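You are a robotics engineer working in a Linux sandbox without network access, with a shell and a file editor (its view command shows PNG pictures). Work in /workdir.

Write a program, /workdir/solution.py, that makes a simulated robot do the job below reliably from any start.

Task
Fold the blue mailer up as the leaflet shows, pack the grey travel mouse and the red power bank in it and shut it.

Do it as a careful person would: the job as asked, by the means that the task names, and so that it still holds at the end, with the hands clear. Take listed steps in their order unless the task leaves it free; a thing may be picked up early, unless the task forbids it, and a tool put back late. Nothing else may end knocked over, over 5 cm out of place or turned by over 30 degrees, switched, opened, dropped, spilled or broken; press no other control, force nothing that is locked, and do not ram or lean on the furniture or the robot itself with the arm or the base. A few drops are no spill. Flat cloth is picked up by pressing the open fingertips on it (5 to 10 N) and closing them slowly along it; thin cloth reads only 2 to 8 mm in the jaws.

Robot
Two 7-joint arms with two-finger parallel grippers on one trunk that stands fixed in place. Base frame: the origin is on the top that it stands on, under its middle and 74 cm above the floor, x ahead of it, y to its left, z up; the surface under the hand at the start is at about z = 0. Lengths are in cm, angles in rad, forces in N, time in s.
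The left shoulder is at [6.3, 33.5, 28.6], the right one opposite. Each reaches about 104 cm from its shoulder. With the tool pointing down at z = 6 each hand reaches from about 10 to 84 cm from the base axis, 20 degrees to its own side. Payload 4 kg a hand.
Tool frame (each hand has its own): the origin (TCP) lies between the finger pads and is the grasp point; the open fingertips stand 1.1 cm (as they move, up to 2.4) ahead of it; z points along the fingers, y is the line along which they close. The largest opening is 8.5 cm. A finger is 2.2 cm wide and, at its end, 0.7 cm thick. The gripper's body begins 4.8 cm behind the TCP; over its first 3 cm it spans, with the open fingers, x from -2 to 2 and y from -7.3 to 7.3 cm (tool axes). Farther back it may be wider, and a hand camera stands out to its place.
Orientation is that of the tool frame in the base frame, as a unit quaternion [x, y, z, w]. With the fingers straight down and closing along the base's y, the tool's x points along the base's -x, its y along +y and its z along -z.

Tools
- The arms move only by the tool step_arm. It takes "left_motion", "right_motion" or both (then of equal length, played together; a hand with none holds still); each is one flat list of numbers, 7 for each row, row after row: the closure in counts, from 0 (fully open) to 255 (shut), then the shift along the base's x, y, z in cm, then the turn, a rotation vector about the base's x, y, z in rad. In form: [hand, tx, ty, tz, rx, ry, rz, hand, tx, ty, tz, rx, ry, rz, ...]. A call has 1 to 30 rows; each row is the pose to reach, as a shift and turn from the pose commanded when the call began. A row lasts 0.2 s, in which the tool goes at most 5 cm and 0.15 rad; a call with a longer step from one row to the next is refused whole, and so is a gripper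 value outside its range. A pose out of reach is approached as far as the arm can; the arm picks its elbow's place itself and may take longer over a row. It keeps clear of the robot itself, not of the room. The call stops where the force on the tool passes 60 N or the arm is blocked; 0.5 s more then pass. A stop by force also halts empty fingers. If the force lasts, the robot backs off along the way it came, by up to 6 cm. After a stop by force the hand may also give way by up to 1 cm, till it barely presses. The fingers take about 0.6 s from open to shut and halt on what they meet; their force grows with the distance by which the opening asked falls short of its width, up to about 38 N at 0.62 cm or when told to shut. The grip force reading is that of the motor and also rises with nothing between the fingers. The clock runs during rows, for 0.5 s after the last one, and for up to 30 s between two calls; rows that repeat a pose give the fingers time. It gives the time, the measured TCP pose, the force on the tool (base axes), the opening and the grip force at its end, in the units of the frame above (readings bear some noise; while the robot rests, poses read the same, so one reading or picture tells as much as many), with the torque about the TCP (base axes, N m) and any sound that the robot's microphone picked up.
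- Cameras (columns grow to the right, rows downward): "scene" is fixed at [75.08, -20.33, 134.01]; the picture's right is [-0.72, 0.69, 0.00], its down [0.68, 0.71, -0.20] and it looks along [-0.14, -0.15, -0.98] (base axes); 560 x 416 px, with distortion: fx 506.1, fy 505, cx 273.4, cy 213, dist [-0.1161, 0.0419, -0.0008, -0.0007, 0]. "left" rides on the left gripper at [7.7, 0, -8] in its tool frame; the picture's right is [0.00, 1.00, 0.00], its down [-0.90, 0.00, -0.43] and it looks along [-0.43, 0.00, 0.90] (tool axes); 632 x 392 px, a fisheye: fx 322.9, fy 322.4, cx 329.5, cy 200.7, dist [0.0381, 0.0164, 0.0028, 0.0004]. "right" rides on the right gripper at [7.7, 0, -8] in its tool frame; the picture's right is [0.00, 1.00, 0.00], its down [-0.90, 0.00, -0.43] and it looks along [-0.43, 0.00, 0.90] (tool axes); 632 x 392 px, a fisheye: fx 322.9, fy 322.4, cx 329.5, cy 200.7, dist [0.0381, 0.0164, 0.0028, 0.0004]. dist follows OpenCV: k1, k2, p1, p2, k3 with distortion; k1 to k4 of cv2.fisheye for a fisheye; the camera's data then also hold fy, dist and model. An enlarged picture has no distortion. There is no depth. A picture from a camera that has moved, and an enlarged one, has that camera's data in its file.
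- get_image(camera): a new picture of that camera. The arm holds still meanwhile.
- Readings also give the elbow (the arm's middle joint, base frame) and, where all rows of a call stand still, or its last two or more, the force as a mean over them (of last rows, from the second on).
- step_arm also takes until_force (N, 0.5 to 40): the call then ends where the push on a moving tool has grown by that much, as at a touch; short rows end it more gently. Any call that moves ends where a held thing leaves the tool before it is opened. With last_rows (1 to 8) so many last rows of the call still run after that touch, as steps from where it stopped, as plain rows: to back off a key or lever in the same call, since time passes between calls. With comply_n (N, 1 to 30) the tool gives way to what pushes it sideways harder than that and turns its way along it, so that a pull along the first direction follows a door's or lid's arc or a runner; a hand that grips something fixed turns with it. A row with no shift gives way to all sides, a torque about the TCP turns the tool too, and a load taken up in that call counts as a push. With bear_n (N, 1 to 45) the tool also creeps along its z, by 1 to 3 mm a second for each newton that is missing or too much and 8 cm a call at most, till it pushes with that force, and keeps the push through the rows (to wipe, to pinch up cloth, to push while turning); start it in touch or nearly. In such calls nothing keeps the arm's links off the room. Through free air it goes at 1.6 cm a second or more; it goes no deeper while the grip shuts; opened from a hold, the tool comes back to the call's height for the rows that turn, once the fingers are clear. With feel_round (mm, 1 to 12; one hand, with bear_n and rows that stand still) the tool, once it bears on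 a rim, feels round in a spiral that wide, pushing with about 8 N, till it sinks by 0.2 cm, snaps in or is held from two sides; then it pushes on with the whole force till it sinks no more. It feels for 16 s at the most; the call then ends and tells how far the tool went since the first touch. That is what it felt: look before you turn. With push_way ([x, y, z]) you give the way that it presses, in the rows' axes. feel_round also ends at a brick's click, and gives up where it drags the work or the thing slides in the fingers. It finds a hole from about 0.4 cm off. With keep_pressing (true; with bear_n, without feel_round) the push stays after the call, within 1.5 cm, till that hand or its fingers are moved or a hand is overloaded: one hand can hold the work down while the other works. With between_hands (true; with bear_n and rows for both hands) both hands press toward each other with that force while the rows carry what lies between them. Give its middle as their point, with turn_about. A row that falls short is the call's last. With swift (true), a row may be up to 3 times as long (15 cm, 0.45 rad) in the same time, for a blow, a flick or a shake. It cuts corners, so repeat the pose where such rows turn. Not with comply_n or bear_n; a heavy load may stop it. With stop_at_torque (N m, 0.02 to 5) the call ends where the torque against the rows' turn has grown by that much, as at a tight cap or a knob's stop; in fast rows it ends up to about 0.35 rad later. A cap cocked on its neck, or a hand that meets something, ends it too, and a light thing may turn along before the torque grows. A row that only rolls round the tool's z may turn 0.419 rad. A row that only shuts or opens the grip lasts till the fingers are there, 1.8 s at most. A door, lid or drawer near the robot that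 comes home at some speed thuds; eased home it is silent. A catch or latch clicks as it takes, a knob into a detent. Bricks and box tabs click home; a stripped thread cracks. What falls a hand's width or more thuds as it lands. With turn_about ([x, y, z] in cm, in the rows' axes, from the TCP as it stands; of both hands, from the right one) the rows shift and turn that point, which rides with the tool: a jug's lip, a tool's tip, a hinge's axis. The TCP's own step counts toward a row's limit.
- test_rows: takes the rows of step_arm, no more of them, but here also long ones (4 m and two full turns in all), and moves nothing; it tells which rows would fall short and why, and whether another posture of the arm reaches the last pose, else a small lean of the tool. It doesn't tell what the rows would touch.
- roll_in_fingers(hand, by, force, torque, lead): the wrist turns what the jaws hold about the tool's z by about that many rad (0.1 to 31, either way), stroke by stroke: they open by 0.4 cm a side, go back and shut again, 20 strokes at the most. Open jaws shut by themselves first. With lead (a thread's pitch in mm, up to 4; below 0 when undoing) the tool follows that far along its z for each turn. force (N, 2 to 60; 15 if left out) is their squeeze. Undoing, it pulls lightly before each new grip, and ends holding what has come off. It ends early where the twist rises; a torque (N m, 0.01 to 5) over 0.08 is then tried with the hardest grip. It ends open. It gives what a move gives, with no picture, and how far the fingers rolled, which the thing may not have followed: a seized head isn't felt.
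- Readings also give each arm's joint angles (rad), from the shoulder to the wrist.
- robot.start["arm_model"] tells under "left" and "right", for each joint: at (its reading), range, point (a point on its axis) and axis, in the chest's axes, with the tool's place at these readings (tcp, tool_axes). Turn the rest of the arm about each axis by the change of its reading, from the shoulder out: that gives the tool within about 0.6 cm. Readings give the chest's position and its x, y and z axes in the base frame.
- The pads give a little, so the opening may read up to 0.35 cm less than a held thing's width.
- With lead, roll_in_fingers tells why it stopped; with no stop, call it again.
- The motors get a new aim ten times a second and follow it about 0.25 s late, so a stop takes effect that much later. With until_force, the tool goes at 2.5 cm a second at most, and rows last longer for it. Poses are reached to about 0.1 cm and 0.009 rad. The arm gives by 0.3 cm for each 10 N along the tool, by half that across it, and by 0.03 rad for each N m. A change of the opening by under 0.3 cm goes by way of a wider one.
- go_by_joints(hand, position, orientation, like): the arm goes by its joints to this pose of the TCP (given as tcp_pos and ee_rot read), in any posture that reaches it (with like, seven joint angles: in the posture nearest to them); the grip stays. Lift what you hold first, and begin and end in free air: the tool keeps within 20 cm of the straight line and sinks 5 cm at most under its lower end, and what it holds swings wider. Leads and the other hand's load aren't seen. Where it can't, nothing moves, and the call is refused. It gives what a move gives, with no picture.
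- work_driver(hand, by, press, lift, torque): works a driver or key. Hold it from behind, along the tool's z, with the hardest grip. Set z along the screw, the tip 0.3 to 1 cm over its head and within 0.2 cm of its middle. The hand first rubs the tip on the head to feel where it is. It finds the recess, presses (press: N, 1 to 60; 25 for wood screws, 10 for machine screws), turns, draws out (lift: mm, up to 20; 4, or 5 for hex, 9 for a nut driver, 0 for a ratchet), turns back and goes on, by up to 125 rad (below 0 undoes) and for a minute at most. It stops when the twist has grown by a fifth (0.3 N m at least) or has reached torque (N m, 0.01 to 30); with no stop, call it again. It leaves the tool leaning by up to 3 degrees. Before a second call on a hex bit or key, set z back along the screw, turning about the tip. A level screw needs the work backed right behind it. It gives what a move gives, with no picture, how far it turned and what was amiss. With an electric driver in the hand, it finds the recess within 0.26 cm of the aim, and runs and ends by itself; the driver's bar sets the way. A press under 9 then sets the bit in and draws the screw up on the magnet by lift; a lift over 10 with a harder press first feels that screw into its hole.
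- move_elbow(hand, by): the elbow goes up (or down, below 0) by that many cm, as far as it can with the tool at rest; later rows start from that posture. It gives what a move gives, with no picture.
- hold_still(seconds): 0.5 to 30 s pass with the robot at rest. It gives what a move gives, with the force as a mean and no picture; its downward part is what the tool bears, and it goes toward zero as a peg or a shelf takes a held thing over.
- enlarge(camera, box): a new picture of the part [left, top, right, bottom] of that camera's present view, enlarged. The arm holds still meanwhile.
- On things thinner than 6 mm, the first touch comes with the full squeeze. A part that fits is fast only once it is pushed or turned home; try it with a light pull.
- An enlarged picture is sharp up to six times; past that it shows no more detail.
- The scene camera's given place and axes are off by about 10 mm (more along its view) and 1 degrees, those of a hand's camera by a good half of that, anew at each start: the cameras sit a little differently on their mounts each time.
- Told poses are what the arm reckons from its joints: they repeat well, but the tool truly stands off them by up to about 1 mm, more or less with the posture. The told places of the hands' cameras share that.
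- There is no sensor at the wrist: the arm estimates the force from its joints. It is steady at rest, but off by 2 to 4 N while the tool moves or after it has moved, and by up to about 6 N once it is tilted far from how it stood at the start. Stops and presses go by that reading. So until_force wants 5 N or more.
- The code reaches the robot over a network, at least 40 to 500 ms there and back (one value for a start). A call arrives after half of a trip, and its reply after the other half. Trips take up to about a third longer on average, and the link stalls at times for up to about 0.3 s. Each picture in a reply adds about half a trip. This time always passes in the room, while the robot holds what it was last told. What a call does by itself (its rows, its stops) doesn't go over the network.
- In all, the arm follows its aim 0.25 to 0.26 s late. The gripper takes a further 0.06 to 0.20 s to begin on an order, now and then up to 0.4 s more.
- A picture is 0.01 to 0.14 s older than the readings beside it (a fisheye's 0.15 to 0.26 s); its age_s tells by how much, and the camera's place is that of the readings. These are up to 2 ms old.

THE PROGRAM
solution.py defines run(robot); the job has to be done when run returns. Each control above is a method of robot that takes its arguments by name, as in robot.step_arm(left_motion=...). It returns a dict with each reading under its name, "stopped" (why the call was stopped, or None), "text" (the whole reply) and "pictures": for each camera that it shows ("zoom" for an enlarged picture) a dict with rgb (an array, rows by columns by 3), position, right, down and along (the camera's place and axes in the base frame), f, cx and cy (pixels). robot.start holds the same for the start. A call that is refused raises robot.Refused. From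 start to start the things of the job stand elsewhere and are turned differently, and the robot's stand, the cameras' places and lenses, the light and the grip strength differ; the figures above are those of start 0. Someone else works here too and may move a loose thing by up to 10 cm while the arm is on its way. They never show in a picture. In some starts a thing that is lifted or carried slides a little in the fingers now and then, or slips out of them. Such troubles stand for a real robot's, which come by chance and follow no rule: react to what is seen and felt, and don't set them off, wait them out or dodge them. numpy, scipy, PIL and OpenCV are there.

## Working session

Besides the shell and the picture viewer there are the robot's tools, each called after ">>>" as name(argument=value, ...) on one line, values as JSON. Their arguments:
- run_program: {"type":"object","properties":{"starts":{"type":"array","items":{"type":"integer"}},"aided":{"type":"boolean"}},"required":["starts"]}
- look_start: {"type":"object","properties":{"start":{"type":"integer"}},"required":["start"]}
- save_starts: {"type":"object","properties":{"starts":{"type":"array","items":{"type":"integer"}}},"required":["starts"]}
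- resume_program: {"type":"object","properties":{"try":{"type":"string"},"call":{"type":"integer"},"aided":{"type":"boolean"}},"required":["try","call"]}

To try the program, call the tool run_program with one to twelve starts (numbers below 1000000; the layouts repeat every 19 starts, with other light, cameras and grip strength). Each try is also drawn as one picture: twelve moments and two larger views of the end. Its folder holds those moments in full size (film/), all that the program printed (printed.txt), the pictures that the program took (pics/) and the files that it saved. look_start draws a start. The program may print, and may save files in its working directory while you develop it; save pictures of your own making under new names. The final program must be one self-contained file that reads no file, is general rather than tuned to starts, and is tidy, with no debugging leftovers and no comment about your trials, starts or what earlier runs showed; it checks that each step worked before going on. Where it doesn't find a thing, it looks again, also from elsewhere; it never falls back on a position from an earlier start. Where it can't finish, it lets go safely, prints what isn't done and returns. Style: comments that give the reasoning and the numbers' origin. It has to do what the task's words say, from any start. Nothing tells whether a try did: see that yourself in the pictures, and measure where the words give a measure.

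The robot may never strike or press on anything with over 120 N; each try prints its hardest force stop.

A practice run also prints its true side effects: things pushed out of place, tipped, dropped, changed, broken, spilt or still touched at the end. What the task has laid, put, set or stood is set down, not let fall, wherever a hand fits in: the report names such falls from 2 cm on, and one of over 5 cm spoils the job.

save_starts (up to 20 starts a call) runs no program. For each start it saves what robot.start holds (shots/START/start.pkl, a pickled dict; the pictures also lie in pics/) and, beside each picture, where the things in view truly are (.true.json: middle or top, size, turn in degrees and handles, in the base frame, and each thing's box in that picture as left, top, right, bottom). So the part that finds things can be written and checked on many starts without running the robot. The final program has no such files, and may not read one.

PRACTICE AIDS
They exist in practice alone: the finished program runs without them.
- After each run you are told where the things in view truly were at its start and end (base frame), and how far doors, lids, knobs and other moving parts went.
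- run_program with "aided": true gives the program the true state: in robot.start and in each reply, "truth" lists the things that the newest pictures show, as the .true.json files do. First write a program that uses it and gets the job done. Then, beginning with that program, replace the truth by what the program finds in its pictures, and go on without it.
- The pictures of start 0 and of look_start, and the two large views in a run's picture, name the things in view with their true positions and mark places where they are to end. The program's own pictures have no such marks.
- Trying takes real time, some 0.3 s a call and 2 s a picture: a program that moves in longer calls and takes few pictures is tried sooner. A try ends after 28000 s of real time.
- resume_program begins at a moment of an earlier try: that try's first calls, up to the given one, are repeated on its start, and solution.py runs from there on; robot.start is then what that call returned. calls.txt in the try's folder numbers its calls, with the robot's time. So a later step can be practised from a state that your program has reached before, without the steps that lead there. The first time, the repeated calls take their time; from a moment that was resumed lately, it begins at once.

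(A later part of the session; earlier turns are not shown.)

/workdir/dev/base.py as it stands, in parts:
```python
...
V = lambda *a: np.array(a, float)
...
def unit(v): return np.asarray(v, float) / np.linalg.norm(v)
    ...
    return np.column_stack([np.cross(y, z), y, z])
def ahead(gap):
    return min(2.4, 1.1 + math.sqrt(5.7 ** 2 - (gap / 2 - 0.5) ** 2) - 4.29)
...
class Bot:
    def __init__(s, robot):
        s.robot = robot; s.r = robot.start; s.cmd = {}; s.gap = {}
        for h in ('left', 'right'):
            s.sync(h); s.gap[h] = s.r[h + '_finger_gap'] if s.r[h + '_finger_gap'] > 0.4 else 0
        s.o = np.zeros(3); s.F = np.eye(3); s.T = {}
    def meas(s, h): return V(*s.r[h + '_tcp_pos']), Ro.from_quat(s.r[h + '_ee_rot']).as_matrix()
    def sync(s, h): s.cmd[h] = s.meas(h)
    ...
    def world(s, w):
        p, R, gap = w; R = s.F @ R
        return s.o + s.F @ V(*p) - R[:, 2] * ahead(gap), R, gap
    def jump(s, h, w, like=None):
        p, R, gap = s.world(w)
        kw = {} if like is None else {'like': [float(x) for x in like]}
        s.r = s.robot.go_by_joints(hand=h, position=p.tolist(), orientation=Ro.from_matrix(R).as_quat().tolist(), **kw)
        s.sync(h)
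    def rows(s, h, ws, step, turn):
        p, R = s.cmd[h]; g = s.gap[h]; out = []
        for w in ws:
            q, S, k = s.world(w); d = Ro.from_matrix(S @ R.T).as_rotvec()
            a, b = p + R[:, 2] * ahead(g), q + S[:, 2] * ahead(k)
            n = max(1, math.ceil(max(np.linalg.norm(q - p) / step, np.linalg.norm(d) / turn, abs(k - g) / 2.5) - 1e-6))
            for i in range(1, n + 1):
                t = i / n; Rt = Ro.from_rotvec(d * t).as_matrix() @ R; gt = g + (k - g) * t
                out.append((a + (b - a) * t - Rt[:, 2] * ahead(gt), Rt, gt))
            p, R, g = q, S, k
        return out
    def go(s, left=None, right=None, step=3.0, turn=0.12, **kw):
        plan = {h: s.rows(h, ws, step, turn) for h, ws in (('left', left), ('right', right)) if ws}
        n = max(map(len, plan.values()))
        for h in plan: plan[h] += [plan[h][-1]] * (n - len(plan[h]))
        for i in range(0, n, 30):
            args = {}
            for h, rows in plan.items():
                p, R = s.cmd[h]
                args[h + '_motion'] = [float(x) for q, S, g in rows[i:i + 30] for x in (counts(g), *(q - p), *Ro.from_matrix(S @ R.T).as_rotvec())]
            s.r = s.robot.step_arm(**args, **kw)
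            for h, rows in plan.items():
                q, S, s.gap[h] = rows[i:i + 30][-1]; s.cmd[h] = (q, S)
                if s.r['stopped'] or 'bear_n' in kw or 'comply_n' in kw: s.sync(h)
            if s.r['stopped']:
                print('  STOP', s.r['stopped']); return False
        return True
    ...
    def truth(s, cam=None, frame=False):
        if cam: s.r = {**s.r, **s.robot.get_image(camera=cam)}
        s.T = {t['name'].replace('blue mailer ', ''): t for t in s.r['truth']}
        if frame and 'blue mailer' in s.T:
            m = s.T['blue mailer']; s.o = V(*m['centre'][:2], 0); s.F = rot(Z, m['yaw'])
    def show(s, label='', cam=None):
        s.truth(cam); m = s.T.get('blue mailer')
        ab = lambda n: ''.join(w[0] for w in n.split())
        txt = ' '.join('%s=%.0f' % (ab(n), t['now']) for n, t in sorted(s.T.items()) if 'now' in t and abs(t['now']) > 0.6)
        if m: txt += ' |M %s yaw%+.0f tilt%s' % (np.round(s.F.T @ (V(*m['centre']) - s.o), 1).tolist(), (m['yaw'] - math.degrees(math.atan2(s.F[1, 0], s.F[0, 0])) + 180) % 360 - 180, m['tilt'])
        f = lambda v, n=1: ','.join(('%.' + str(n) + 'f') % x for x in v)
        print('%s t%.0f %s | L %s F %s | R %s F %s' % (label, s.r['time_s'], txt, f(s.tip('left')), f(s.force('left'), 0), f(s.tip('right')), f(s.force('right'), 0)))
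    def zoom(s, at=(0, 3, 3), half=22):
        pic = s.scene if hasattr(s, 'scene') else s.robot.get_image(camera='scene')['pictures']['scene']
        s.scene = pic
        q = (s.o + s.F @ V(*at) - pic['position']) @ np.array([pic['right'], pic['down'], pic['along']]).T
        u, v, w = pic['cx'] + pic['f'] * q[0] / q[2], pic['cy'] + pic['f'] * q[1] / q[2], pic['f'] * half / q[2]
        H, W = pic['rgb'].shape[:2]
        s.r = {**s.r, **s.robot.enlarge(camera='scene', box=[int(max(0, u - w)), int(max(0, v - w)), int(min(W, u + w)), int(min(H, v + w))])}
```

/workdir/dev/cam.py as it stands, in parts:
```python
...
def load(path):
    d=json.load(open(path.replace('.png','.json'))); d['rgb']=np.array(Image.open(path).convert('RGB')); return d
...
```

View /workdir/runs/004_start17/film.png

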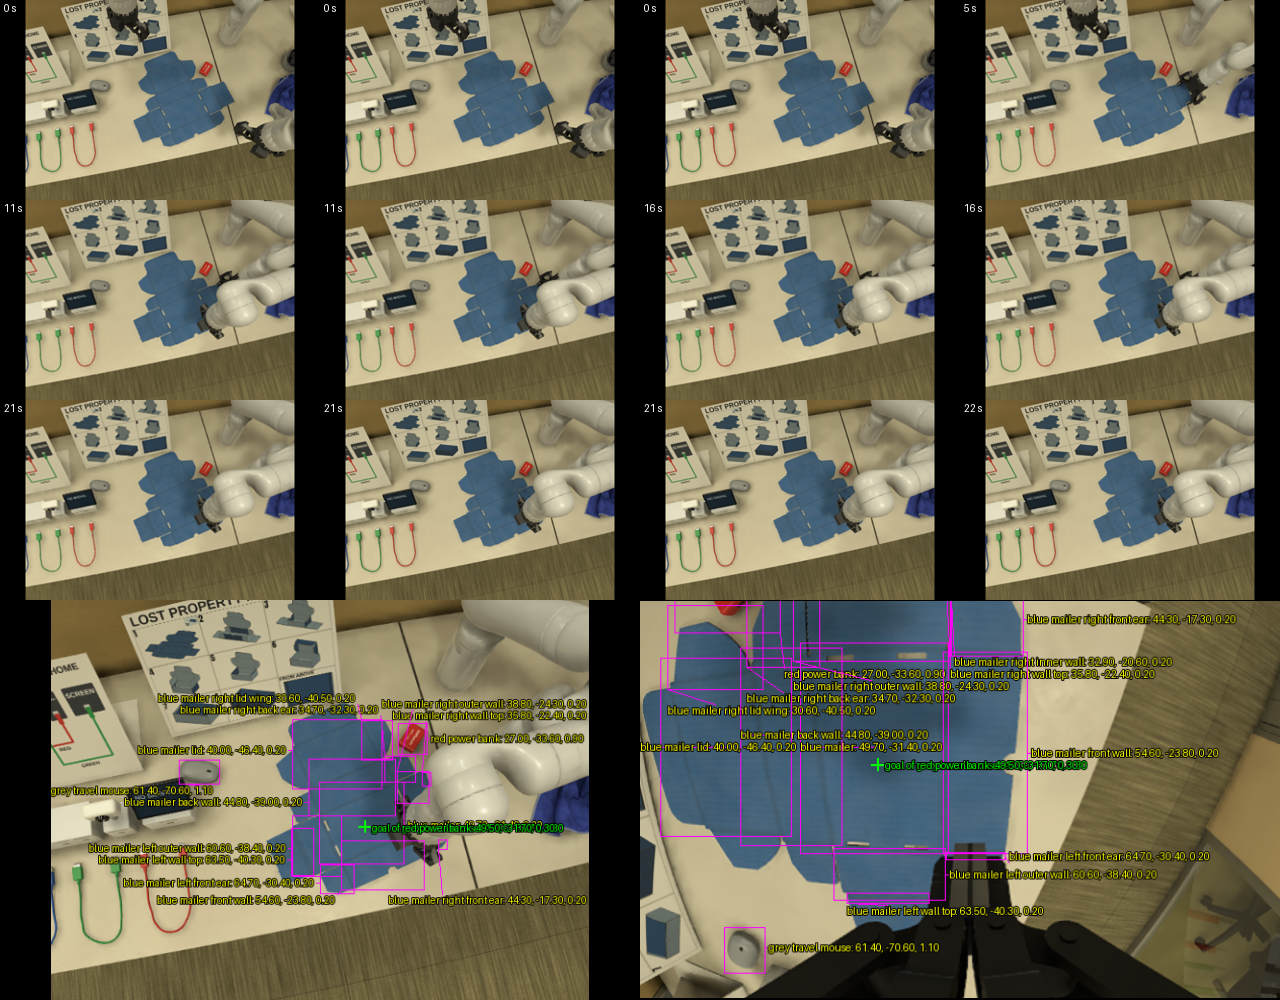

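```bash
cd /workdir; cat > dev/arm.py <<'E'
class Arm:
    """One arm's kinematics, from the model that the robot tells at the start."""
    def __init__(s, start, hand):
        m = start['arm_model'][hand]; s.hand = hand
        s.chest = V(*start['chest position'])
        s.at, s.lim = V(*m['at']), np.array(m['range'])
        s.point = np.array(m['point']) + s.chest
        s.axis = np.array([unit(a) for a in m['axis']])
        s.tcp = V(*m['tcp']) + s.chest
        s.R = Ro.from_matrix(np.array(m['tool_axes']).T).as_matrix()
    def fk(s, q):
        turns = Ro.from_rotvec(s.axis * (q - s.at)[:, None]).as_matrix()
        R, t, pts, axes = np.eye(3), np.zeros(3), [], []
        for p, a, T in zip(s.point, s.axis, turns):
            pts.append(R @ p + t); axes.append(R @ a)
            t = t + R @ (p - T @ p); R = R @ T
        return R @ s.tcp + t, R @ s.R, np.array(pts), np.array(axes)
    def swivel(s, pts):
        u = unit(pts[5] - pts[1]); up = unit(Z - u * u[2]); e = pts[3] - pts[1]
        return math.atan2(e @ np.cross(up, u), e @ up)
    def solve(s, p, R, swivel, q):
        q = np.array(q, float)
        for _ in range(60):
            p0, R0, pts, axes = s.fk(q); sw = s.swivel(pts)
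            e = np.r_[(p - p0) / 30, Ro.from_matrix(R @ R0.T).as_rotvec(), 0.3 * (math.radians(swivel) - sw)]
            if np.abs(e).max() < 1e-3: return q
            J = np.zeros((7, 7)); J[:3] = np.cross(axes, p0 - pts).T / 30; J[3:6] = axes.T
            for i in range(4):
                moved = pts.copy(); moved[i + 1:] += 1e-4 * np.cross(axes[i], pts[i + 1:] - pts[i])
                if i == 0: moved[1] = pts[1] + 1e-4 * np.cross(axes[0], pts[1] - pts[0])
                J[6, i] = 0.3 * (s.swivel(moved) - sw) / 1e-4
            d = J.T @ np.linalg.solve(J @ J.T + 1e-4 * np.eye(7), e)
            q += d * min(1, 0.4 / np.abs(d).max()); q[3] = max(q[3], 0.05)
        return None
    def posture(s, p, R, swivel=0):
        """Joint angles for a TCP pose, elbow up and swung to the arm's left by swivel degrees."""
        w = p - 31 * R[:, 2] - s.point[1]
        best = None
        for bend in (1.2, -0.6):
            q = V(0, 0.7, 0, 1.2, 0, bend, 0); q[0] = math.atan2(w[1], w[0]) * s.axis[0][2]
            q = s.solve(p, R, swivel, q)
            if q is None: continue
            q = (q + math.pi) % (2 * math.pi) - math.pi
            flip = (q + V(0, 0, 0, 0, math.pi, -2 * q[5], math.pi) + math.pi) % (2 * math.pi) - math.pi
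            for c in (q, flip):
                room = np.minimum(c - s.lim[:, 0], s.lim[:, 1] - c).min()
                if best is None or room > best[0] + 1e-3: best = (room, c)
            break
        return best
E
cat > dev/t_arm.py <<'E'
import pickle,time
exec(open('dev/base.py').read()); exec(open('dev/arm.py').read())
st=pickle.load(open('shots/17/start.pkl','rb'))
np.set_printoptions(precision=2,suppress=True,linewidth=150)
for h in ('left','right'):
    a=Arm(st,h)
    print(h,a.fk(np.zeros(7))[2],a.fk(np.zeros(7))[3], a.fk(np.zeros(7))[:2])
a=Arm(st,'right'); p,R,pts,_=a.fk(V(0.578, 0.62, 1.183, 1.276, -0.567, 1.6, -2.634)); print(p,pts[3],np.degrees(a.swivel(pts)))
t=time.time(); print(a.posture(p,R,0),a.posture(p,R,-30),time.time()-t)
E
python3 dev/t_arm.py
```

```text
left [[  6.    32.99  15.75]
 [  6.    33.53  28.58]
 [  6.    34.17  49.62]
 [  6.    33.53  70.66]
 [  6.    32.89  91.5 ]
 [  6.    32.87 102.09]
 [  6.    32.85 118.84]] [[ 0.  0. -1.]
 [-0.  1.  0.]
 [ 0.  0.  1.]
 [ 0.  1.  0.]
 [ 0.  0.  1.]
 [ 0.  1.  0.]
 [ 0.  0.  1.]] (array([  6.  ,  32.85, 133.04]), array([[-1.,  0.,  0.],
       [-0., -1.,  0.],
       [ 0.,  0.,  1.]]))
right [[  6.   -33.01  15.75]
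 [  6.   -33.55  28.58]
 [  6.   -34.19  49.63]
 [  6.   -33.55  70.66]
 [  6.   -32.91  91.5 ]
 [  6.   -32.89 102.1 ]
 [  6.01 -32.88 118.84]] [[ 0.  0.  1.]
 [-0.  1.  0.]
 [ 0.  0. -1.]
 [-0.  1. -0.]
 [ 0. -0. -1.]
 [-0.  1.  0.]
 [-0.  0. -1.]] (array([  6.01, -32.87, 133.05]), array([[-1., -0.,  0.],
       [ 0., -1., -0.],
       [ 0., -0.,  1.]]))
[ 54.99 -35.03  32.01] [ 27.39 -20.17  62.48] 41.436209667036685
(np.float64(-0.038914319278848364), array([-0.03,  0.44,  0.02,  1.25, -0.01,  1.46, -3.09])) (np.float64(0.3317431780310329), array([-0.51,  0.57, -0.86,  1.23, -2.72, -1.53, -0.29])) 0.015761852264404297
```

```bash
cd /workdir; python3 - <<'E'
s=open('dev/base.py').read()
old=s[s.index("    def jump(s, h"):s.index("    def rows(s, h")]
new='''    def jump(s, h, w, swivel=None):
        p, R, gap = s.world(w)
        got = s.arm[h].posture(p, R, {'left': 15, 'right': -20}[h] if swivel is None else swivel)
        kw = {} if got is None else {'like': got[1].tolist()}
        if got is None: print('  no posture', h, w[0])
        s.r = s.robot.go_by_joints(hand=h, position=p.tolist(), orientation=Ro.from_matrix(R).as_quat().tolist(), **kw)
        s.sync(h); s.odd()
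    def odd(s):
        for line in s.r['text'].split('\\n'):
            if not line.startswith(('time_s', 'left_', 'right_', 'chest', 'left joints allow', 'right joints allow')) and line.strip(): print('  >>', line[:250])
'''
s=s.replace(old,new)
s=s.replace("s.o = np.zeros(3); s.F = np.eye(3); s.T = {}","s.o = np.zeros(3); s.F = np.eye(3); s.T = {}\n        s.arm = {h: Arm(robot.start, h) for h in ('left', 'right')}")
s=s.replace("s.r = s.robot.step_arm(**args, **kw)\n","s.r = s.robot.step_arm(**args, **kw); s.odd()\n")
s=s.replace("def ahead(gap):","def aim(z, cam):\n    z = unit(z); x = unit(np.asarray(cam, float) - z * (z @ cam))\n    return np.column_stack([x, np.cross(z, x), z])\ndef ahead(gap):")
open('dev/base.py','w').write(s)
E
cat > dev/e1.py <<'E'
def run(robot):
    b = Bot(robot); b.truth(frame=True); b.show('start', 'scene')
    RL = aim(V(-0.7, 0, -1), -X)
    b.jump('left', ((22, 0, 12), RL, 8.5))
    b.go(left=[((19, 0, 2), RL, 8.5)])
    b.go(left=[((19, 0, -0.2), RL, 8.5)], step=0.5); b.show('press')
    RR = aim(-Z, -X)
    x = 3.0
    b.jump('right', ((x, -14, 15), RR, 8.5))
    b.go(right=[((x, -14, 1.5), RR, 0)]); b.show('above')
    b.go(right=[((x, -14, 0.05), RR, 0)], step=0.5); b.show('down')
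    for y in (-13, -12.8, -12.6, -12.5):
        b.go(right=[((x, y, 0.05), RR, 0)], step=0.3); b.show('push')
    for a in (5, 10, 20, 30):
        t = math.radians(a)
        b.go(right=[((x, -5.9 - 0.7 - 5.9 * math.cos(t), 0.05 + 5.9 * math.sin(t) * 0.8), RR, 0)], step=0.3); b.show('lift%d' % a)
    b.zoom(); b.show('zoom')
E
cat > mk.sh <<'E'
cat dev/base.py dev/arm.py "$@" > solution.py; python3 -m py_compile solution.py
E
sh mk.sh dev/e1.py
```

```text
(no output)
```

>>> run_program(starts=[17], aided=true)

```text
start 17: the program ran to its end; ended at 33 s after 17 calls; force stops 0; side effects: lost box right inner is still touched; picture: runs/005_start17/film.png
truly, at the start (base frame, cm): blue mailer middle [49.7, -31.3, 0.2], turned 147.0 degrees; grey travel mouse middle [61.4, -70.6, 1.1], turned 25.0 degrees; blue mailer inside top [49.4, -31.7, 0.3], turned 147.0 degrees; red power bank middle [27.0, -33.6, 0.9], turned 0.0 degrees; leaflet middle [36.2, -74.2, 13.3], turned 137.0 degrees; blue mailer right front ear middle [44.3, -17.3, 0.2], turned to -0.0 degrees (shut 90.0, open 0.0); blue mailer left lid wing middle [49.2, -52.5, 0.2], turned to 0.0 degrees (shut 90.0, open 0.0); blue mailer front wall middle [54.6, -23.8, 0.2], turned to 0.0 degrees (shut 90.0, open 0.0); blue mailer tuck flap middle [35.3, -53.6, 0.2], turned to -0.0 degrees (shut 90.0, open 0.0); blue mailer lid middle [39.9, -46.4, 0.2], turned to -0.0 degrees (shut 90.0, open 0.0); blue mailer left back ear middle [55.0, -45.4, 0.2], turned to 0.0 degrees (shut 90.0, open 0.0); blue mailer right outer wall middle [38.7, -24.3, 0.2], turned to -0.0 degrees (shut 90.0, open 0.0); blue mailer right wall top middle [35.8, -22.4, 0.2], turned to 0.0 degrees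 (shut 90.0, open 0.0); blue mailer right inner wall middle [32.9, -20.6, 0.2], turned to 0.0 degrees (shut 90.0, open 0.0); blue mailer back wall middle [44.8, -39.0, 0.2], turned to -0.0 degrees (shut 90.0, open 0.0); blue mailer left front ear middle [64.7, -30.4, 0.2], turned to -0.0 degrees (shut 90.0, open 0.0)
truly, at the end (base frame, cm): blue mailer middle [49.7, -31.4, 0.2], turned 147.0 degrees; grey travel mouse middle [61.4, -70.6, 1.1], turned 25.0 degrees; blue mailer inside top [49.5, -31.7, 0.3], turned 147.0 degrees; red power bank middle [27.0, -33.6, 0.9], turned 0.0 degrees; blue mailer right inner wall middle [33.0, -20.6, 0.2], turned to 0.2 degrees (shut 90.0, open 0.0); blue mailer right wall top middle [35.9, -22.5, 0.2], turned to -0.1 degrees (shut 90.0, open 0.0); blue mailer front wall middle [54.6, -23.8, 0.2], turned to 0.0 degrees (shut 90.0, open 0.0); blue mailer right outer wall middle [38.8, -24.4, 0.2], turned to -0.0 degrees (shut 90.0, open 0.0); blue mailer right front ear middle [44.4, -17.3, 0.2], turned to -0.0 degrees (shut 90.0, open 0.0); blue mailer right back ear middle [34.7, -32.3, 0.2], turned to -0.0 degrees (shut 90.0, open 0.0); blue mailer left front ear middle [64.7, -30.5, 0.2], turned to 0.0 degrees (shut 90.0, open 0.0); blue mailer right lid wing middle [30.7, -40.6, 0.2], turned to -0.0 degrees (shut 90.0, open 0.0); blue mailer left outer wall middle [60.6, -38.4, 0.2], turned to 0.0 degrees (shut 90.0, open 0.0); blue mailer back wall middle [44.8, -39.0, 0.2], turned to -0.0 degrees (shut 90.0, open 0.0); blue mailer left wall top middle [63.6, -40.3, 0.2], turned to -0.0 degrees (shut 90.0, open 0.0); blue mailer left back ear middle [55.1, -45.5, 0.2], turned to -0.0 degrees (shut 90.0, open 0.0)
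truly, parts that move: blue mailer right front ear turns from 90 (shut) to 0 (open) degrees: -0 at the start, -0 to -0 on the way, -0 at the end; blue mailer left lid wing turns from 90 (shut) to 0 (open) degrees: 0 at the start, 0 to 0 on the way, 0 at the end; blue mailer front wall turns from 90 (shut) to 0 (open) degrees: 0 at the start, 0 to 0.1 on the way, 0 at the end; blue mailer tuck flap turns from 90 (shut) to 0 (open) degrees: -0 at the start, -0 to -0 on the way, -0 at the end; blue mailer lid turns from 90 (shut) to 0 (open) degrees: -0 at the start, -0 to -0 on the way, 0 at the end; blue mailer left back ear turns from 90 (shut) to 0 (open) degrees: 0 at the start, 0 to 0 on the way, -0 at the end; blue mailer right outer wall turns from 90 (shut) to 0 (open) degrees: -0 at the start, -0 to -0 on the way, -0 at the end; blue mailer right wall top turns from 90 (shut) to 0 (open) degrees: 0 at the start, -0.1 to 0 on the way, -0.1 at the end
start t0  |M [0.0, 0.0, 0.2] yaw+0 tilt0 | L 9.1,-21.2,28.7 F 0,0,0 | R -11.4,27.1,30.8 F 0,0,0
press t17  |M [-0.1, 0.1, 0.2] yaw+0 tilt0 | L 18.9,0.1,0.9 F 3,-3,19 | R -11.4,27.1,30.8 F -0,-0,2
above t22  |M [-0.1, 0.1, 0.2] yaw+0 tilt0 | L 18.9,0.1,0.9 F 3,-3,18 | R 3.0,-14.1,1.5 F 2,0,0
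down t24  |M [-0.1, 0.1, 0.2] yaw+0 tilt0 | L 18.9,0.1,0.9 F 3,-4,18 | R 3.0,-14.0,-0.0 F 0,-1,3
push t25  |M [-0.1, 0.1, 0.2] yaw+0 tilt0 | L 18.9,0.1,0.9 F 3,-4,18 | R 3.0,-13.0,0.1 F 0,-1,1
push t26  |M [-0.1, 0.1, 0.2] yaw+0 tilt0 | L 18.9,0.1,0.9 F 3,-4,18 | R 2.9,-12.8,0.1 F 1,-2,1
push t27  |M [-0.1, 0.1, 0.2] yaw+0 tilt0 | L 18.9,0.1,0.9 F 3,-4,17 | R 2.9,-12.7,0.1 F 1,-1,0
push t28  |M [-0.1, 0.1, 0.2] yaw+0 tilt0 | L 18.9,0.1,0.9 F 3,-4,17 | R 2.9,-12.6,0.1 F 0,-1,1
lift5 t29  |M [-0.1, 0.1, 0.2] yaw+0 tilt0 | L 18.9,0.1,0.9 F 3,-4,17 | R 3.0,-12.5,0.4 F 1,-1,-1
lift10 t30  |M [-0.1, 0.1, 0.2] yaw+0 tilt0 | L 18.9,0.1,0.9 F 2,-4,17 | R 3.0,-12.5,0.9 F 1,-0,-0
lift20 t31  |M [-0.1, 0.1, 0.2] yaw+0 tilt0 | L 18.9,0.1,0.9 F 3,-5,16 | R 3.0,-12.2,1.7 F 1,-0,-1
lift30 t32  |M [-0.1, 0.1, 0.2] yaw+0 tilt0 | L 18.9,0.1,0.9 F 3,-5,16 | R 2.9,-11.8,2.4 F 1,-0,-0
zoom t32  |M [-0.1, 0.1, 0.2] yaw+0 tilt0 | L 18.9,0.1,0.9 F 3,-5,16 | R 2.9,-11.8,2.4 F 1,-0,-0
```

```bash
cd /workdir; cat >> dev/base.py <<'E'
    def mark(s, name):
        import pickle
        print('MARK', name, s.robot.n)
        pickle.dump({k: (v if k != 'arm' else {h: a.__dict__ for h, a in v.items()}) for k, v in s.__dict__.items() if k not in ('robot', 'r', 'scene')} | {'n': s.robot.n}, open(name + '.pkl', 'wb'))

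class Count:
    def __init__(s, robot, n=0): s._r = robot; s.n = n; s.start = robot.start; s.Refused = robot.Refused
    def __getattr__(s, k):
        def call(**kw):
            s.n += 1
            return getattr(s._r, k)(**kw)
        return call
def begin(robot):
    import pickle, base64
    if not STATE: return Bot(Count(robot))
    d = pickle.loads(base64.b64decode(STATE)); b = Bot.__new__(Bot); b.robot = Count(robot, d.pop('n')); b.r = robot.start
    for h, a in d['arm'].items():
        d['arm'][h] = Arm.__new__(Arm); d['arm'][h].__dict__.update(a)
    b.__dict__.update(d); return b
E
cat > mk.sh <<'E'
# usage: [S=runs/NNN_startK/name] sh mk.sh files...
{ if [ -n "$S" ]; then echo "STATE = '$(base64 -w0 $S.pkl)'"; else echo "STATE = None"; fi; cat dev/base.py dev/arm.py "$@"; } > solution.py; python3 -m py_compile solution.py
E
cat > dev/e1.py <<'E'
def run(robot):
    b = begin(robot); b.truth(frame=True); b.show('start', 'scene')
    RL = aim(V(-0.7, 0, -1), -X)
    b.jump('left', ((22, 0, 12), RL, 8.5))
    b.go(left=[((19, 0, 2), RL, 8.5)])
    b.go(left=[((19, 0, -0.2), RL, 8.5)], step=0.5); b.show('press')
    RR = aim(-Z, -X)
    x = 3.0
    b.jump('right', ((x, -14, 15), RR, 8.5))
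    b.go(right=[((x, -14, 1.5), RR, 0)])
    b.go(right=[((x, -14, 0.05), RR, 0), ((x, -13, 0.05), RR, 0)], step=0.5); b.show('down'); b.mark('a')
    for y in (-12.6, -12.4, -12.2, -12.0):
        b.go(right=[((x, y, 0.05), RR, 0)], step=0.3); b.show('push')
    for a in (5, 10, 20, 30, 45):
        t = math.radians(a)
        b.go(right=[((x, -5.9 - 0.7 - 5.4 * math.cos(t), 0.05 + 5.4 * math.sin(t) * 0.8), RR, 0)], step=0.3); b.show('lift%d' % a)
    b.mark('b')
    for y in (-9, -8, -7, -6.7):
        b.go(right=[((x, y, 3.1), RR, 0)], step=0.5); b.show('push')
    b.go(right=[((x, -13, 3.1), RR, 0)]); b.show('release')
    b.r = b.robot.hold_still(seconds=10); b.show('wait')
    b.go(right=[((x, -7, 4), RR, 0), ((x, -4, 4), RR, 0)], step=1); b.show('over')
    b.go(right=[((x, -13, 4), RR, 0)]); b.show('release')
    b.r = b.robot.hold_still(seconds=10); b.show('wait')
    b.zoom(); b.show('zoom')
E
sh mk.sh dev/e1.py
```

```text
(no output)
```

>>> run_program(starts=[17], aided=true)

```text
start 17: the program ran to its end; ended at 65 s after 27 calls; force stops 0; side effects: lost box right inner is still touched; picture: runs/006_start17/film.png
truly, at the start (base frame, cm): blue mailer middle [49.7, -31.3, 0.2], turned 147.0 degrees; grey travel mouse middle [61.4, -70.6, 1.1], turned 25.0 degrees; blue mailer inside top [49.4, -31.7, 0.3], turned 147.0 degrees; red power bank middle [27.0, -33.6, 0.9], turned 0.0 degrees; leaflet middle [36.2, -74.2, 13.3], turned 137.0 degrees; blue mailer right front ear middle [44.3, -17.3, 0.2], turned to -0.0 degrees (shut 90.0, open 0.0); blue mailer left lid wing middle [49.2, -52.5, 0.2], turned to 0.0 degrees (shut 90.0, open 0.0); blue mailer front wall middle [54.6, -23.8, 0.2], turned to 0.0 degrees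 (shut 90.0, open 0.0); blue mailer tuck flap middle [35.3, -53.6, 0.2], turned to -0.0 degrees (shut 90.0, open 0.0); blue mailer lid middle [39.9, -46.4, 0.2], turned to -0.0 degrees (shut 90.0, open 0.0); blue mailer left back ear middle [55.0, -45.4, 0.2], turned to 0.0 degrees (shut 90.0, open 0.0); blue mailer right outer wall middle [38.7, -24.3, 0.2], turned to -0.0 degrees (shut 90.0, open 0.0); blue mailer right wall top middle [35.8, -22.4, 0.2], turned to 0.0 degrees (shut 90.0, open 0.0); blue mailer right inner wall middle [32.9, -20.6, 0.2], turned to 0.0 degrees (shut 90.0, open 0.0); blue mailer back wall middle [44.8, -39.0, 0.2], turned to -0.0 degrees (shut 90.0, open 0.0); blue mailer left front ear middle [64.7, -30.4, 0.2], turned to -0.0 degrees (shut 90.0, open 0.0)
truly, at the end (base frame, cm): blue mailer middle [49.7, -31.4, 0.2], turned 147.0 degrees; grey travel mouse middle [61.4, -70.6, 1.1], turned 25.0 degrees; blue mailer inside top [49.5, -31.8, 0.3], turned 147.0 degrees; red power bank middle [27.0, -33.6, 0.9], turned 0.0 degrees; blue mailer right inner wall middle [33.0, -20.6, 0.2], turned to 0.2 degrees (shut 90.0, open 0.0); blue mailer right wall top middle [35.9, -22.5, 0.2], turned to -0.1 degrees (shut 90.0, open 0.0); blue mailer right outer wall middle [38.8, -24.4, 0.2], turned to -0.0 degrees (shut 90.0, open 0.0); blue mailer front wall middle [54.6, -23.8, 0.2], turned to 0.0 degrees (shut 90.0, open 0.0); blue mailer right front ear middle [44.4, -17.4, 0.2], turned to -0.0 degrees (shut 90.0, open 0.0); blue mailer right back ear middle [34.7, -32.3, 0.2], turned to -0.0 degrees (shut 90.0, open 0.0); blue mailer left front ear middle [64.7, -30.5, 0.2], turned to 0.0 degrees (shut 90.0, open 0.0); blue mailer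 right lid wing middle [30.7, -40.6, 0.2], turned to -0.0 degrees (shut 90.0, open 0.0); blue mailer left outer wall middle [60.6, -38.5, 0.2], turned to -0.0 degrees (shut 90.0, open 0.0); blue mailer back wall middle [44.8, -39.0, 0.2], turned to -0.0 degrees (shut 90.0, open 0.0); blue mailer left wall top middle [63.6, -40.3, 0.2], turned to -0.0 degrees (shut 90.0, open 0.0); blue mailer lid middle [40.0, -46.5, 0.2], turned to 0.0 degrees (shut 90.0, open 0.0)
truly, parts that move: blue mailer right front ear turns from 90 (shut) to 0 (open) degrees: -0 at the start, -0 to -0 on the way, -0 at the end; blue mailer left lid wing turns from 90 (shut) to 0 (open) degrees: 0 at the start, 0 to 0 on the way, 0 at the end; blue mailer front wall turns from 90 (shut) to 0 (open) degrees: 0 at the start, 0 to 0 on the way, 0 at the end; blue mailer tuck flap turns from 90 (shut) to 0 (open) degrees: -0 at the start, -0 to -0 on the way, -0 at the end; blue mailer lid turns from 90 (shut) to 0 (open) degrees: -0 at the start, -0 to -0 on the way, 0 at the end; blue mailer left back ear turns from 90 (shut) to 0 (open) degrees: 0 at the start, 0 to 0 on the way, -0 at the end; blue mailer right outer wall turns from 90 (shut) to 0 (open) degrees: -0 at the start, -0 to -0 on the way, -0 at the end; blue mailer right wall top turns from 90 (shut) to 0 (open) degrees: 0 at the start, -0.1 to 0 on the way, -0.1 at the end
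start t0  |M [0.0, 0.0, 0.2] yaw+0 tilt0 | L 9.1,-21.2,28.7 F 0,0,0 | R -11.4,27.1,30.8 F 0,0,0
press t17  |M [-0.1, 0.1, 0.2] yaw+0 tilt0 | L 18.9,0.1,0.9 F 3,-3,19 | R -11.4,27.1,30.8 F -0,-0,2
down t24  |M [-0.1, 0.1, 0.2] yaw+0 tilt0 | L 18.9,0.1,0.9 F 3,-4,18 | R 3.0,-13.0,0.1 F -0,0,-0
MARK a 7
push t25  |M [-0.1, 0.1, 0.2] yaw+0 tilt0 | L 18.9,0.1,0.9 F 3,-4,18 | R 3.0,-12.7,0.1 F -0,-1,1
push t26  |M [-0.1, 0.1, 0.2] yaw+0 tilt0 | L 18.9,0.1,0.9 F 3,-4,18 | R 3.0,-12.5,0.2 F 0,-3,3
push t27  |M [-0.1, 0.1, 0.2] yaw+0 tilt0 | L 18.9,0.1,0.9 F 3,-4,18 | R 3.0,-12.4,0.3 F -0,-4,3
push t28  |M [-0.1, 0.1, 0.2] yaw+0 tilt0 | L 18.9,0.1,0.9 F 3,-4,17 | R 3.0,-12.2,0.3 F -0,-3,4
lift5 t29  |M [-0.1, 0.1, 0.2] yaw+0 tilt0 | L 18.9,0.1,0.9 F 3,-4,17 | R 3.0,-12.0,0.4 F 1,-1,-1
lift10 t30  |M [-0.1, 0.1, 0.2] yaw+0 tilt0 | L 18.9,0.1,0.9 F 3,-5,17 | R 3.0,-12.0,0.8 F -0,-1,0
lift20 t31  |M [-0.1, 0.1, 0.2] yaw+0 tilt0 | L 18.9,0.1,0.9 F 3,-5,17 | R 3.0,-11.7,1.6 F 1,-1,-1
lift30 t32  |M [-0.1, 0.1, 0.2] yaw+0 tilt0 | L 18.9,0.1,0.9 F 3,-5,17 | R 3.0,-11.3,2.2 F 2,0,-0
lift45 t34  |M [-0.1, 0.1, 0.2] yaw+0 tilt0 | L 18.9,0.1,0.9 F 2,-5,17 | R 3.0,-10.4,3.1 F 0,0,-0
MARK b 16
push t35  |M [-0.1, 0.1, 0.2] yaw+0 tilt0 | L 18.9,0.1,0.9 F 3,-4,16 | R 2.9,-9.0,3.1 F 1,-1,1
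push t36  |M [-0.1, 0.1, 0.2] yaw+0 tilt0 | L 18.9,0.1,0.9 F 2,-3,16 | R 3.0,-8.0,3.1 F 1,-1,1
push t37  |M [-0.1, 0.1, 0.2] yaw+0 tilt0 | L 18.9,0.1,0.9 F 3,-4,16 | R 3.0,-7.0,3.1 F 0,-1,1
push t38  |M [-0.1, 0.1, 0.2] yaw+0 tilt0 | L 18.9,0.1,0.9 F 3,-4,16 | R 3.0,-6.7,3.2 F 1,0,1
release t39  |M [-0.1, 0.1, 0.2] yaw+0 tilt0 | L 18.9,0.1,0.9 F 3,-3,16 | R 3.0,-13.1,3.1 F 1,1,1
wait t50  |M [-0.1, 0.1, 0.2] yaw+0 tilt0 | L 18.9,0.1,0.9 F 3,-3,17 | R 3.0,-13.1,3.1 F 0,0,1
over t53  |M [-0.1, 0.1, 0.2] yaw+0 tilt0 | L 18.9,0.1,0.9 F 3,-3,16 | R 3.0,-4.0,4.0 F -0,-1,1
release t54  |M [-0.1, 0.1, 0.2] yaw+0 tilt0 | L 18.9,0.1,0.9 F 3,-2,17 | R 3.0,-13.0,4.0 F 0,-0,1
wait t64  |M [-0.1, 0.1, 0.2] yaw+0 tilt0 | L 18.9,0.1,0.9 F 4,-2,16 | R 3.0,-13.0,4.1 F -0,-0,1
zoom t64  |M [-0.1, 0.1, 0.2] yaw+0 tilt0 | L 18.9,0.1,0.9 F 4,-2,16 | R 3.0,-13.0,4.1 F -0,-0,1
```

```bash
cd /workdir; ls runs/006_start17; head -9 runs/006_start17/calls.txt; sed -i "s/f(s.tip('left')), f(s.force('left'), 0), f(s.tip('right')), f(s.force('right'), 0)/f(s.tip('left'), 2), f(s.force('left'), 0), f(s.tip('right'), 2), f(s.force('right'), 1)/" dev/base.py
cat > dev/e2.py <<'E'
def run(robot):
    b = begin(robot)
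    x = 3.0
    for name, RR, gap, y0 in (('shut', aim(-Z, -X), 0, -12.7), ('tilt10', aim(V(0, 0.17, -1), -X), 0, -12.7), ('tilt-10', aim(V(0, -0.17, -1), -X), 0, -12.7), ('inner', aim(-Z, -X), 8.5, -7.75)):
        print(name)
        zz = -0.15 if 'tilt' not in name else -0.05
        if name == 'inner':
            RR = aim(V(0, 0.06, -1), -X); zz = 0.1
        b.go(right=[((x, y0 - 0.6, 1.5), RR, gap)])
        b.go(right=[((x, y0 - 0.6, zz), RR, gap)], step=0.5); b.show('down')
        for dy in (0, 0.2, 0.4, 0.6, 0.8):
            b.go(right=[((x, y0 + dy, zz), RR, gap)], step=0.3); b.show('push')
        for a in (5, 10, 20):
            t = math.radians(a)
            b.go(right=[((x, y0 + 0.8 + 6 - 6 * math.cos(t), zz + 6 * math.sin(t)), RR, gap)], step=0.3); b.show('lift%d' % a)
        b.go(right=[((x, y0 - 0.6, 2.5), RR, gap)]); b.show('off')
E
S=runs/006_start17/a sh mk.sh dev/e2.py
```

```text
a.pkl
b.pkl
calls.txt
film
film.png
pics
printed.txt
solution.py
1 0.1 s get_image
2 13.5 s go_by_joints
3 15.0 s step_arm
4 16.6 s step_arm
5 20.8 s go_by_joints
6 22.4 s step_arm
7 24.1 s step_arm
8 25.1 s step_arm
9 26.0 s step_arm
```

>>> resume_program(try="006_start17", call=7, aided=true)

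```text
start 17: the program ran to its end; ended at 70 s after 44 calls; force stops 0; side effects: lost box right inner is still touched; picture: runs/007_start17/film.png
truly, at the start (base frame, cm): blue mailer middle [49.7, -31.3, 0.2], turned 147.0 degrees; grey travel mouse middle [61.4, -70.6, 1.1], turned 25.0 degrees; blue mailer inside top [49.4, -31.7, 0.3], turned 147.0 degrees; red power bank middle [27.0, -33.6, 0.9], turned 0.0 degrees; leaflet middle [36.2, -74.2, 13.3], turned 137.0 degrees; blue mailer right front ear middle [44.3, -17.3, 0.2], turned to -0.0 degrees (shut 90.0, open 0.0); blue mailer left lid wing middle [49.2, -52.5, 0.2], turned to 0.0 degrees (shut 90.0, open 0.0); blue mailer front wall middle [54.6, -23.8, 0.2], turned to 0.0 degrees (shut 90.0, open 0.0); blue mailer tuck flap middle [35.3, -53.6, 0.2], turned to -0.0 degrees (shut 90.0, open 0.0); blue mailer lid middle [39.9, -46.4, 0.2], turned to -0.0 degrees (shut 90.0, open 0.0); blue mailer left back ear middle [55.0, -45.4, 0.2], turned to 0.0 degrees (shut 90.0, open 0.0); blue mailer right outer wall middle [38.7, -24.3, 0.2], turned to -0.0 degrees (shut 90.0, open 0.0); blue mailer right wall top middle [35.8, -22.4, 0.2], turned to 0.0 degrees (shut 90.0, open 0.0); blue mailer right inner wall middle [32.9, -20.6, 0.2], turned to 0.0 degrees (shut 90.0, open 0.0); blue mailer back wall middle [44.8, -39.0, 0.2], turned to -0.0 degrees (shut 90.0, open 0.0); blue mailer left front ear middle [64.7, -30.4, 0.2], turned to -0.0 degrees (shut 90.0, open 0.0)
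truly, at the end (base frame, cm): blue mailer middle [49.1, -32.4, 0.2], turned 145.0 degrees; grey travel mouse middle [61.4, -70.6, 1.1], turned 25.0 degrees; blue mailer inside top [48.9, -32.7, 0.3], turned 145.0 degrees; red power bank middle [27.0, -33.6, 0.9], turned 0.0 degrees; blue mailer right inner wall middle [32.9, -20.9, 0.2], turned to 0.3 degrees (shut 90.0, open 0.0); blue mailer right wall top middle [35.7, -22.9, 0.2], turned to -0.3 degrees (shut 90.0, open 0.0); blue mailer front wall middle [54.4, -25.0, 0.2], turned to 0.7 degrees (shut 90.0, open 0.0); blue mailer right outer wall middle [38.5, -24.9, 0.2], turned to 0.0 degrees (shut 90.0, open 0.0); blue mailer right front ear middle [44.4, -18.1, 0.2], turned to 0.1 degrees (shut 90.0, open 0.0); blue mailer right back ear middle [34.1, -32.7, 0.2], turned to 0.1 degrees (shut 90.0, open 0.0); blue mailer left front ear middle [64.2, -32.1, 0.2], turned to -0.0 degrees (shut 90.0, open 0.0); blue mailer back wall middle [43.9, -39.8, 0.2], turned to 1.1 degrees (shut 90.0, open 0.0); blue mailer left outer wall middle [59.7, -39.9, 0.2], turned to -0.1 degrees (shut 90.0, open 0.0); blue mailer right lid wing middle [29.7, -40.7, 0.5], turned to -0.0 degrees (shut 90.0, open 0.0); blue mailer left wall top middle [62.6, -41.9, 0.2], turned to 0.0 degrees (shut 90.0, open 0.0); blue mailer left back ear middle [53.9, -46.7, 0.2], turned to 0.0 degrees (shut 90.0, open 0.0)
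truly, parts that move: blue mailer right front ear turns from 90 (shut) to 0 (open) degrees: -0 at the start, -0 to 0.1 on the way, 0.1 at the end; blue mailer left lid wing turns from 90 (shut) to 0 (open) degrees: 0 at the start, 0 to 0 on the way, 0 at the end; blue mailer front wall turns from 90 (shut) to 0 (open) degrees: 0 at the start, 0 to 4.3 on the way, 0.7 at the end; blue mailer tuck flap turns from 90 (shut) to 0 (open) degrees: -0 at the start, -0 to -0 on the way, -0 at the end; blue mailer lid turns from 90 (shut) to 0 (open) degrees: -0 at the start, -0 to 0.9 on the way, 0.9 at the end; blue mailer left back ear turns from 90 (shut) to 0 (open) degrees: 0 at the start, 0 to 0.2 on the way, 0 at the end; blue mailer right outer wall turns from 90 (shut) to 0 (open) degrees: -0 at the start, -0.8 to -0 on the way, 0 at the end; blue mailer right wall top turns from 90 (shut) to 0 (open) degrees: 0 at the start, -0.3 to 3.1 on the way, -0.3 at the end
,1.0
off t47 fw=1 |M [-0.0, 0.8, 0.2] yaw-1 tilt0 | L 18.79,0.23,0.85 F 1,-2,15 | R 3.06,-13.31,2.54 F 0.5,0.7,0.7
tilt-10
down t50 fw=1 |M [-0.0, 0.8, 0.2] yaw-1 tilt0 | L 18.79,0.24,0.85 F 1,-2,16 | R 3.02,-13.34,0.06 F 1.4,0.6,4.2
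push t51 fw=1 |M [-0.0, 0.8, 0.2] yaw-1 tilt0 | L 18.79,0.24,0.85 F 2,-2,16 | R 3.00,-12.77,0.07 F 2.1,-1.5,4.1
push t52 fw=1 |M [-0.0, 0.8, 0.2] yaw-1 tilt0 | L 18.79,0.24,0.85 F 1,-2,16 | R 3.00,-12.58,0.06 F 0.7,-1.5,4.6
push t52 fw=1 |M [-0.0, 0.8, 0.2] yaw-1 tilt0 | L 18.79,0.24,0.85 F 1,-2,15 | R 2.99,-12.38,0.05 F 1.1,-3.0,3.9
push t53 fw=1 |M [-0.0, 0.8, 0.2] yaw-1 tilt0 | L 18.79,0.24,0.85 F 1,-2,15 | R 2.98,-12.19,0.05 F 1.0,-2.3,4.4
push t54 fw=1 |M [-0.0, 0.8, 0.2] yaw-1 tilt0 | L 18.79,0.24,0.85 F 2,-2,16 | R 3.01,-12.07,0.04 F 0.2,-4.6,3.5
lift5 t55 fw=3 row=-1 |M [-0.1, 0.9, 0.3] yaw-2 tilt0 | L 18.77,0.26,0.85 F 1,-1,15 | R 2.93,-11.96,0.38 F -0.5,-4.2,-1.1
lift10 t56 fw=3 riw=2 row=-1 rwt=1 |M [-0.1, 0.9, 0.9] yaw-2 tilt2 | L 18.77,0.27,0.85 F 1,-0,14 | R 3.00,-11.93,0.90 F -0.1,-3.5,-2.4
lift20 t58 bw=1 fw=1 |M [-0.1, 1.1, 0.2] yaw-2 tilt0 | L 18.72,0.26,0.85 F 1,-1,14 | R 2.98,-11.52,1.97 F 0.8,0.2,-0.1
off t58 bw=1 fw=1 l=1 |M [-0.1, 1.1, 0.2] yaw-2 tilt0 | L 18.72,0.26,0.85 F 1,-0,13 | R 3.03,-13.27,2.47 F -0.6,1.3,-0.6
inner
down t61 bw=1 fw=1 |M [-0.1, 1.1, 0.2] yaw-2 tilt0 | L 18.73,0.25,0.85 F 1,-0,13 | R 2.96,-8.36,0.24 F 1.6,-0.4,4.4
push t62 bw=1 fw=1 |M [-0.1, 1.1, 0.2] yaw-2 tilt0 | L 18.73,0.25,0.85 F 1,-1,13 | R 3.05,-7.84,0.24 F 0.3,-1.9,2.9
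push t63 bw=1 fw=1 |M [-0.1, 1.1, 0.2] yaw-2 tilt0 | L 18.73,0.25,0.85 F 1,-0,13 | R 3.02,-7.64,0.25 F 0.3,-1.9,3.2
push t64 bw=1 fw=1 |M [-0.1, 1.1, 0.2] yaw-2 tilt0 | L 18.73,0.25,0.85 F 1,-0,13 | R 2.97,-7.41,0.26 F 0.8,-1.8,4.0
push t65 bw=1 fw=1 |M [-0.1, 1.1, 0.2] yaw-2 tilt0 | L 18.72,0.25,0.85 F 1,-0,14 | R 2.96,-7.22,0.24 F -0.7,-2.2,4.0
push t66 bw=1 fw=1 |M [-0.1, 1.1, 0.2] yaw-2 tilt0 | L 18.72,0.25,0.85 F 1,-0,14 | R 2.97,-6.99,0.25 F 0.5,-2.6,3.2
lift5 t67 bw=1 fw=2 row=-1 |M [-0.1, 1.1, 0.3] yaw-2 tilt0 | L 18.72,0.25,0.85 F 1,-1,14 | R 3.00,-6.92,0.56 F -0.7,-2.8,-1.2
lift10 t68 fw=3 riw=2 row=-1 rwt=1 |M [-0.1, 1.1, 0.8] yaw-2 tilt2 | L 18.72,0.25,0.85 F 1,-1,14 | R 3.04,-6.90,1.07 F 0.1,-2.7,-1.2
lift20 t69 fw=4 riw=4 row=-1 rwt=3 |M [0.0, 1.2, 2.0] yaw-2 tilt6 | L 18.69,0.27,0.85 F 0,-1,14 | R 3.08,-6.79,2.11 F 0.2,-4.6,-1.4
off t70 bw=1 fw=1 |M [-0.1, 1.2, 0.2] yaw-2 tilt0 | L 18.70,0.26,0.85 F 1,-1,13 | R 3.05,-8.31,2.55 F 0.1,1.7,-0.1
```

```bash
cd /workdir; head -24 runs/007_start17/printed.txt | sed 's/| L [^|]*//'
```

```text
shut
down t26  |M [-0.1, 0.1, 0.2] yaw+0 tilt0 | R 2.97,-13.36,-0.01 F -0.7,0.6,4.6
push t27  |M [-0.1, 0.1, 0.2] yaw+0 tilt0 | R 2.98,-12.81,-0.03 F 1.1,-1.4,2.4
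push t28  |M [-0.1, 0.1, 0.2] yaw+0 tilt0 | R 2.99,-12.68,0.02 F 1.6,-3.5,2.3
push t29  |M [-0.1, 0.2, 0.2] yaw+0 tilt0 | R 2.93,-12.51,0.00 F 0.1,-4.9,2.1
push t30  |M [-0.1, 0.4, 0.2] yaw+0 tilt0 | R 2.92,-12.38,0.00 F 0.2,-5.1,2.3
push t31  |M [-0.1, 0.7, 0.2] yaw-1 tilt0 | R 2.87,-12.18,0.00 F -0.4,-6.5,1.6
lift5 t32 fw=2 |M [-0.0, 0.8, 0.2] yaw-1 tilt0 | R 2.90,-11.99,0.29 F -1.1,-4.0,-0.9
lift10 t33 fw=1 |M [-0.0, 0.8, 0.2] yaw-1 tilt0 | R 2.97,-11.75,0.93 F 1.1,0.6,-0.7
lift20 t34 fw=1 |M [-0.0, 0.8, 0.2] yaw-1 tilt0 | R 2.98,-11.53,1.89 F 1.4,-0.4,-0.1
off t35 fw=1 |M [-0.0, 0.8, 0.2] yaw-1 tilt0 | R 3.02,-13.33,2.46 F 0.3,-0.1,0.9
tilt10
down t38 fw=1 |M [-0.0, 0.8, 0.2] yaw-1 tilt0 | R 3.03,-13.35,0.05 F 0.1,1.0,5.2
push t39 fw=1 |M [-0.0, 0.8, 0.2] yaw-1 tilt0 | R 3.01,-12.83,0.06 F 0.8,-3.4,3.9
push t40 fw=1 |M [-0.0, 0.8, 0.2] yaw-1 tilt0 | R 2.99,-12.57,0.06 F 1.1,-1.8,2.7
push t41 fw=1 |M [-0.0, 0.8, 0.2] yaw-1 tilt0 | R 2.98,-12.38,0.06 F 0.5,-1.7,3.1
push t41 fw=1 |M [-0.0, 0.8, 0.2] yaw-1 tilt0 | R 2.98,-12.19,0.06 F 0.5,-2.2,2.7
push t42 fw=1 |M [-0.0, 0.8, 0.2] yaw-1 tilt0 | R 2.98,-11.99,0.05 F 1.0,-2.6,2.9
lift5 t43 fw=3 riw=1 row=-1 |M [-0.0, 0.8, 0.3] yaw-1 tilt0 | R 3.01,-11.95,0.40 F 0.3,-2.1,-0.5
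lift10 t44 fw=1 |M [-0.0, 0.8, 0.2] yaw-1 tilt0 | R 3.03,-11.82,1.00 F 1.2,-0.6,-0.5
lift20 t46 fw=1 |M [-0.0, 0.8, 0.2] yaw-1 tilt0 | R 2.94,-11.59,2.03 F -0.2,1.3,1.0
off t47 fw=1 |M [-0.0, 0.8, 0.2] yaw-1 tilt0 | R 3.06,-13.31,2.54 F 0.5,0.7,0.7
tilt-10
down t50 fw=1 |M [-0.0, 0.8, 0.2] yaw-1 tilt0 | R 3.02,-13.34,0.06 F 1.4,0.6,4.2
```

```bash
cd /workdir
cat > dev/e1.py <<'E'
def run(robot):
    b = begin(robot); b.truth(frame=True); b.show('start', 'scene')
    RL = aim(V(-0.8, 0, -1), -X)
    b.jump('left', ((10, 0, 12), RL, 8.5))
    b.go(left=[((6, 0, 2), RL, 6)])
    b.go(left=[((6, 0, -0.4), RL, 6)], step=0.5); b.show('press')
    RR = aim(V(0, 0.08, -1), -X)
    x = -3.0
    b.jump('right', ((x, -14, 15), RR, 8.5))
    b.go(right=[((x, -14, 1.5), RR, 0)]); b.mark('a')
    b.go(right=[((x, -13.3, -0.1), RR, 0), ((x, -12.8, -0.1), RR, 0)], step=0.5); b.show('down')
    for y in (-12.4, -12.2):
        b.go(right=[((x, y, -0.1), RR, 0)], step=0.3); b.show('push')
    for a in (5, 10, 15, 20, 30, 45):
        t = math.radians(a)
        b.go(right=[((x, -6.6 - 5.6 * math.cos(t), -0.1 + 5.6 * math.sin(t) * 0.9), RR, 0)], step=0.3); b.show('lift%d' % a)
    b.mark('b')
    for y in (-9, -8, -7, -6.7):
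        b.go(right=[((x, y, 3.4), RR, 0)], step=0.5); b.show('push')
    b.go(right=[((x, -13, 3.4), RR, 0)]); b.show('release')
    b.r = b.robot.hold_still(seconds=10); b.show('wait'); b.mark('c')
    b.zoom(); b.show('zoom')
E
sh mk.sh dev/e1.py
```

```text
(no output)
```

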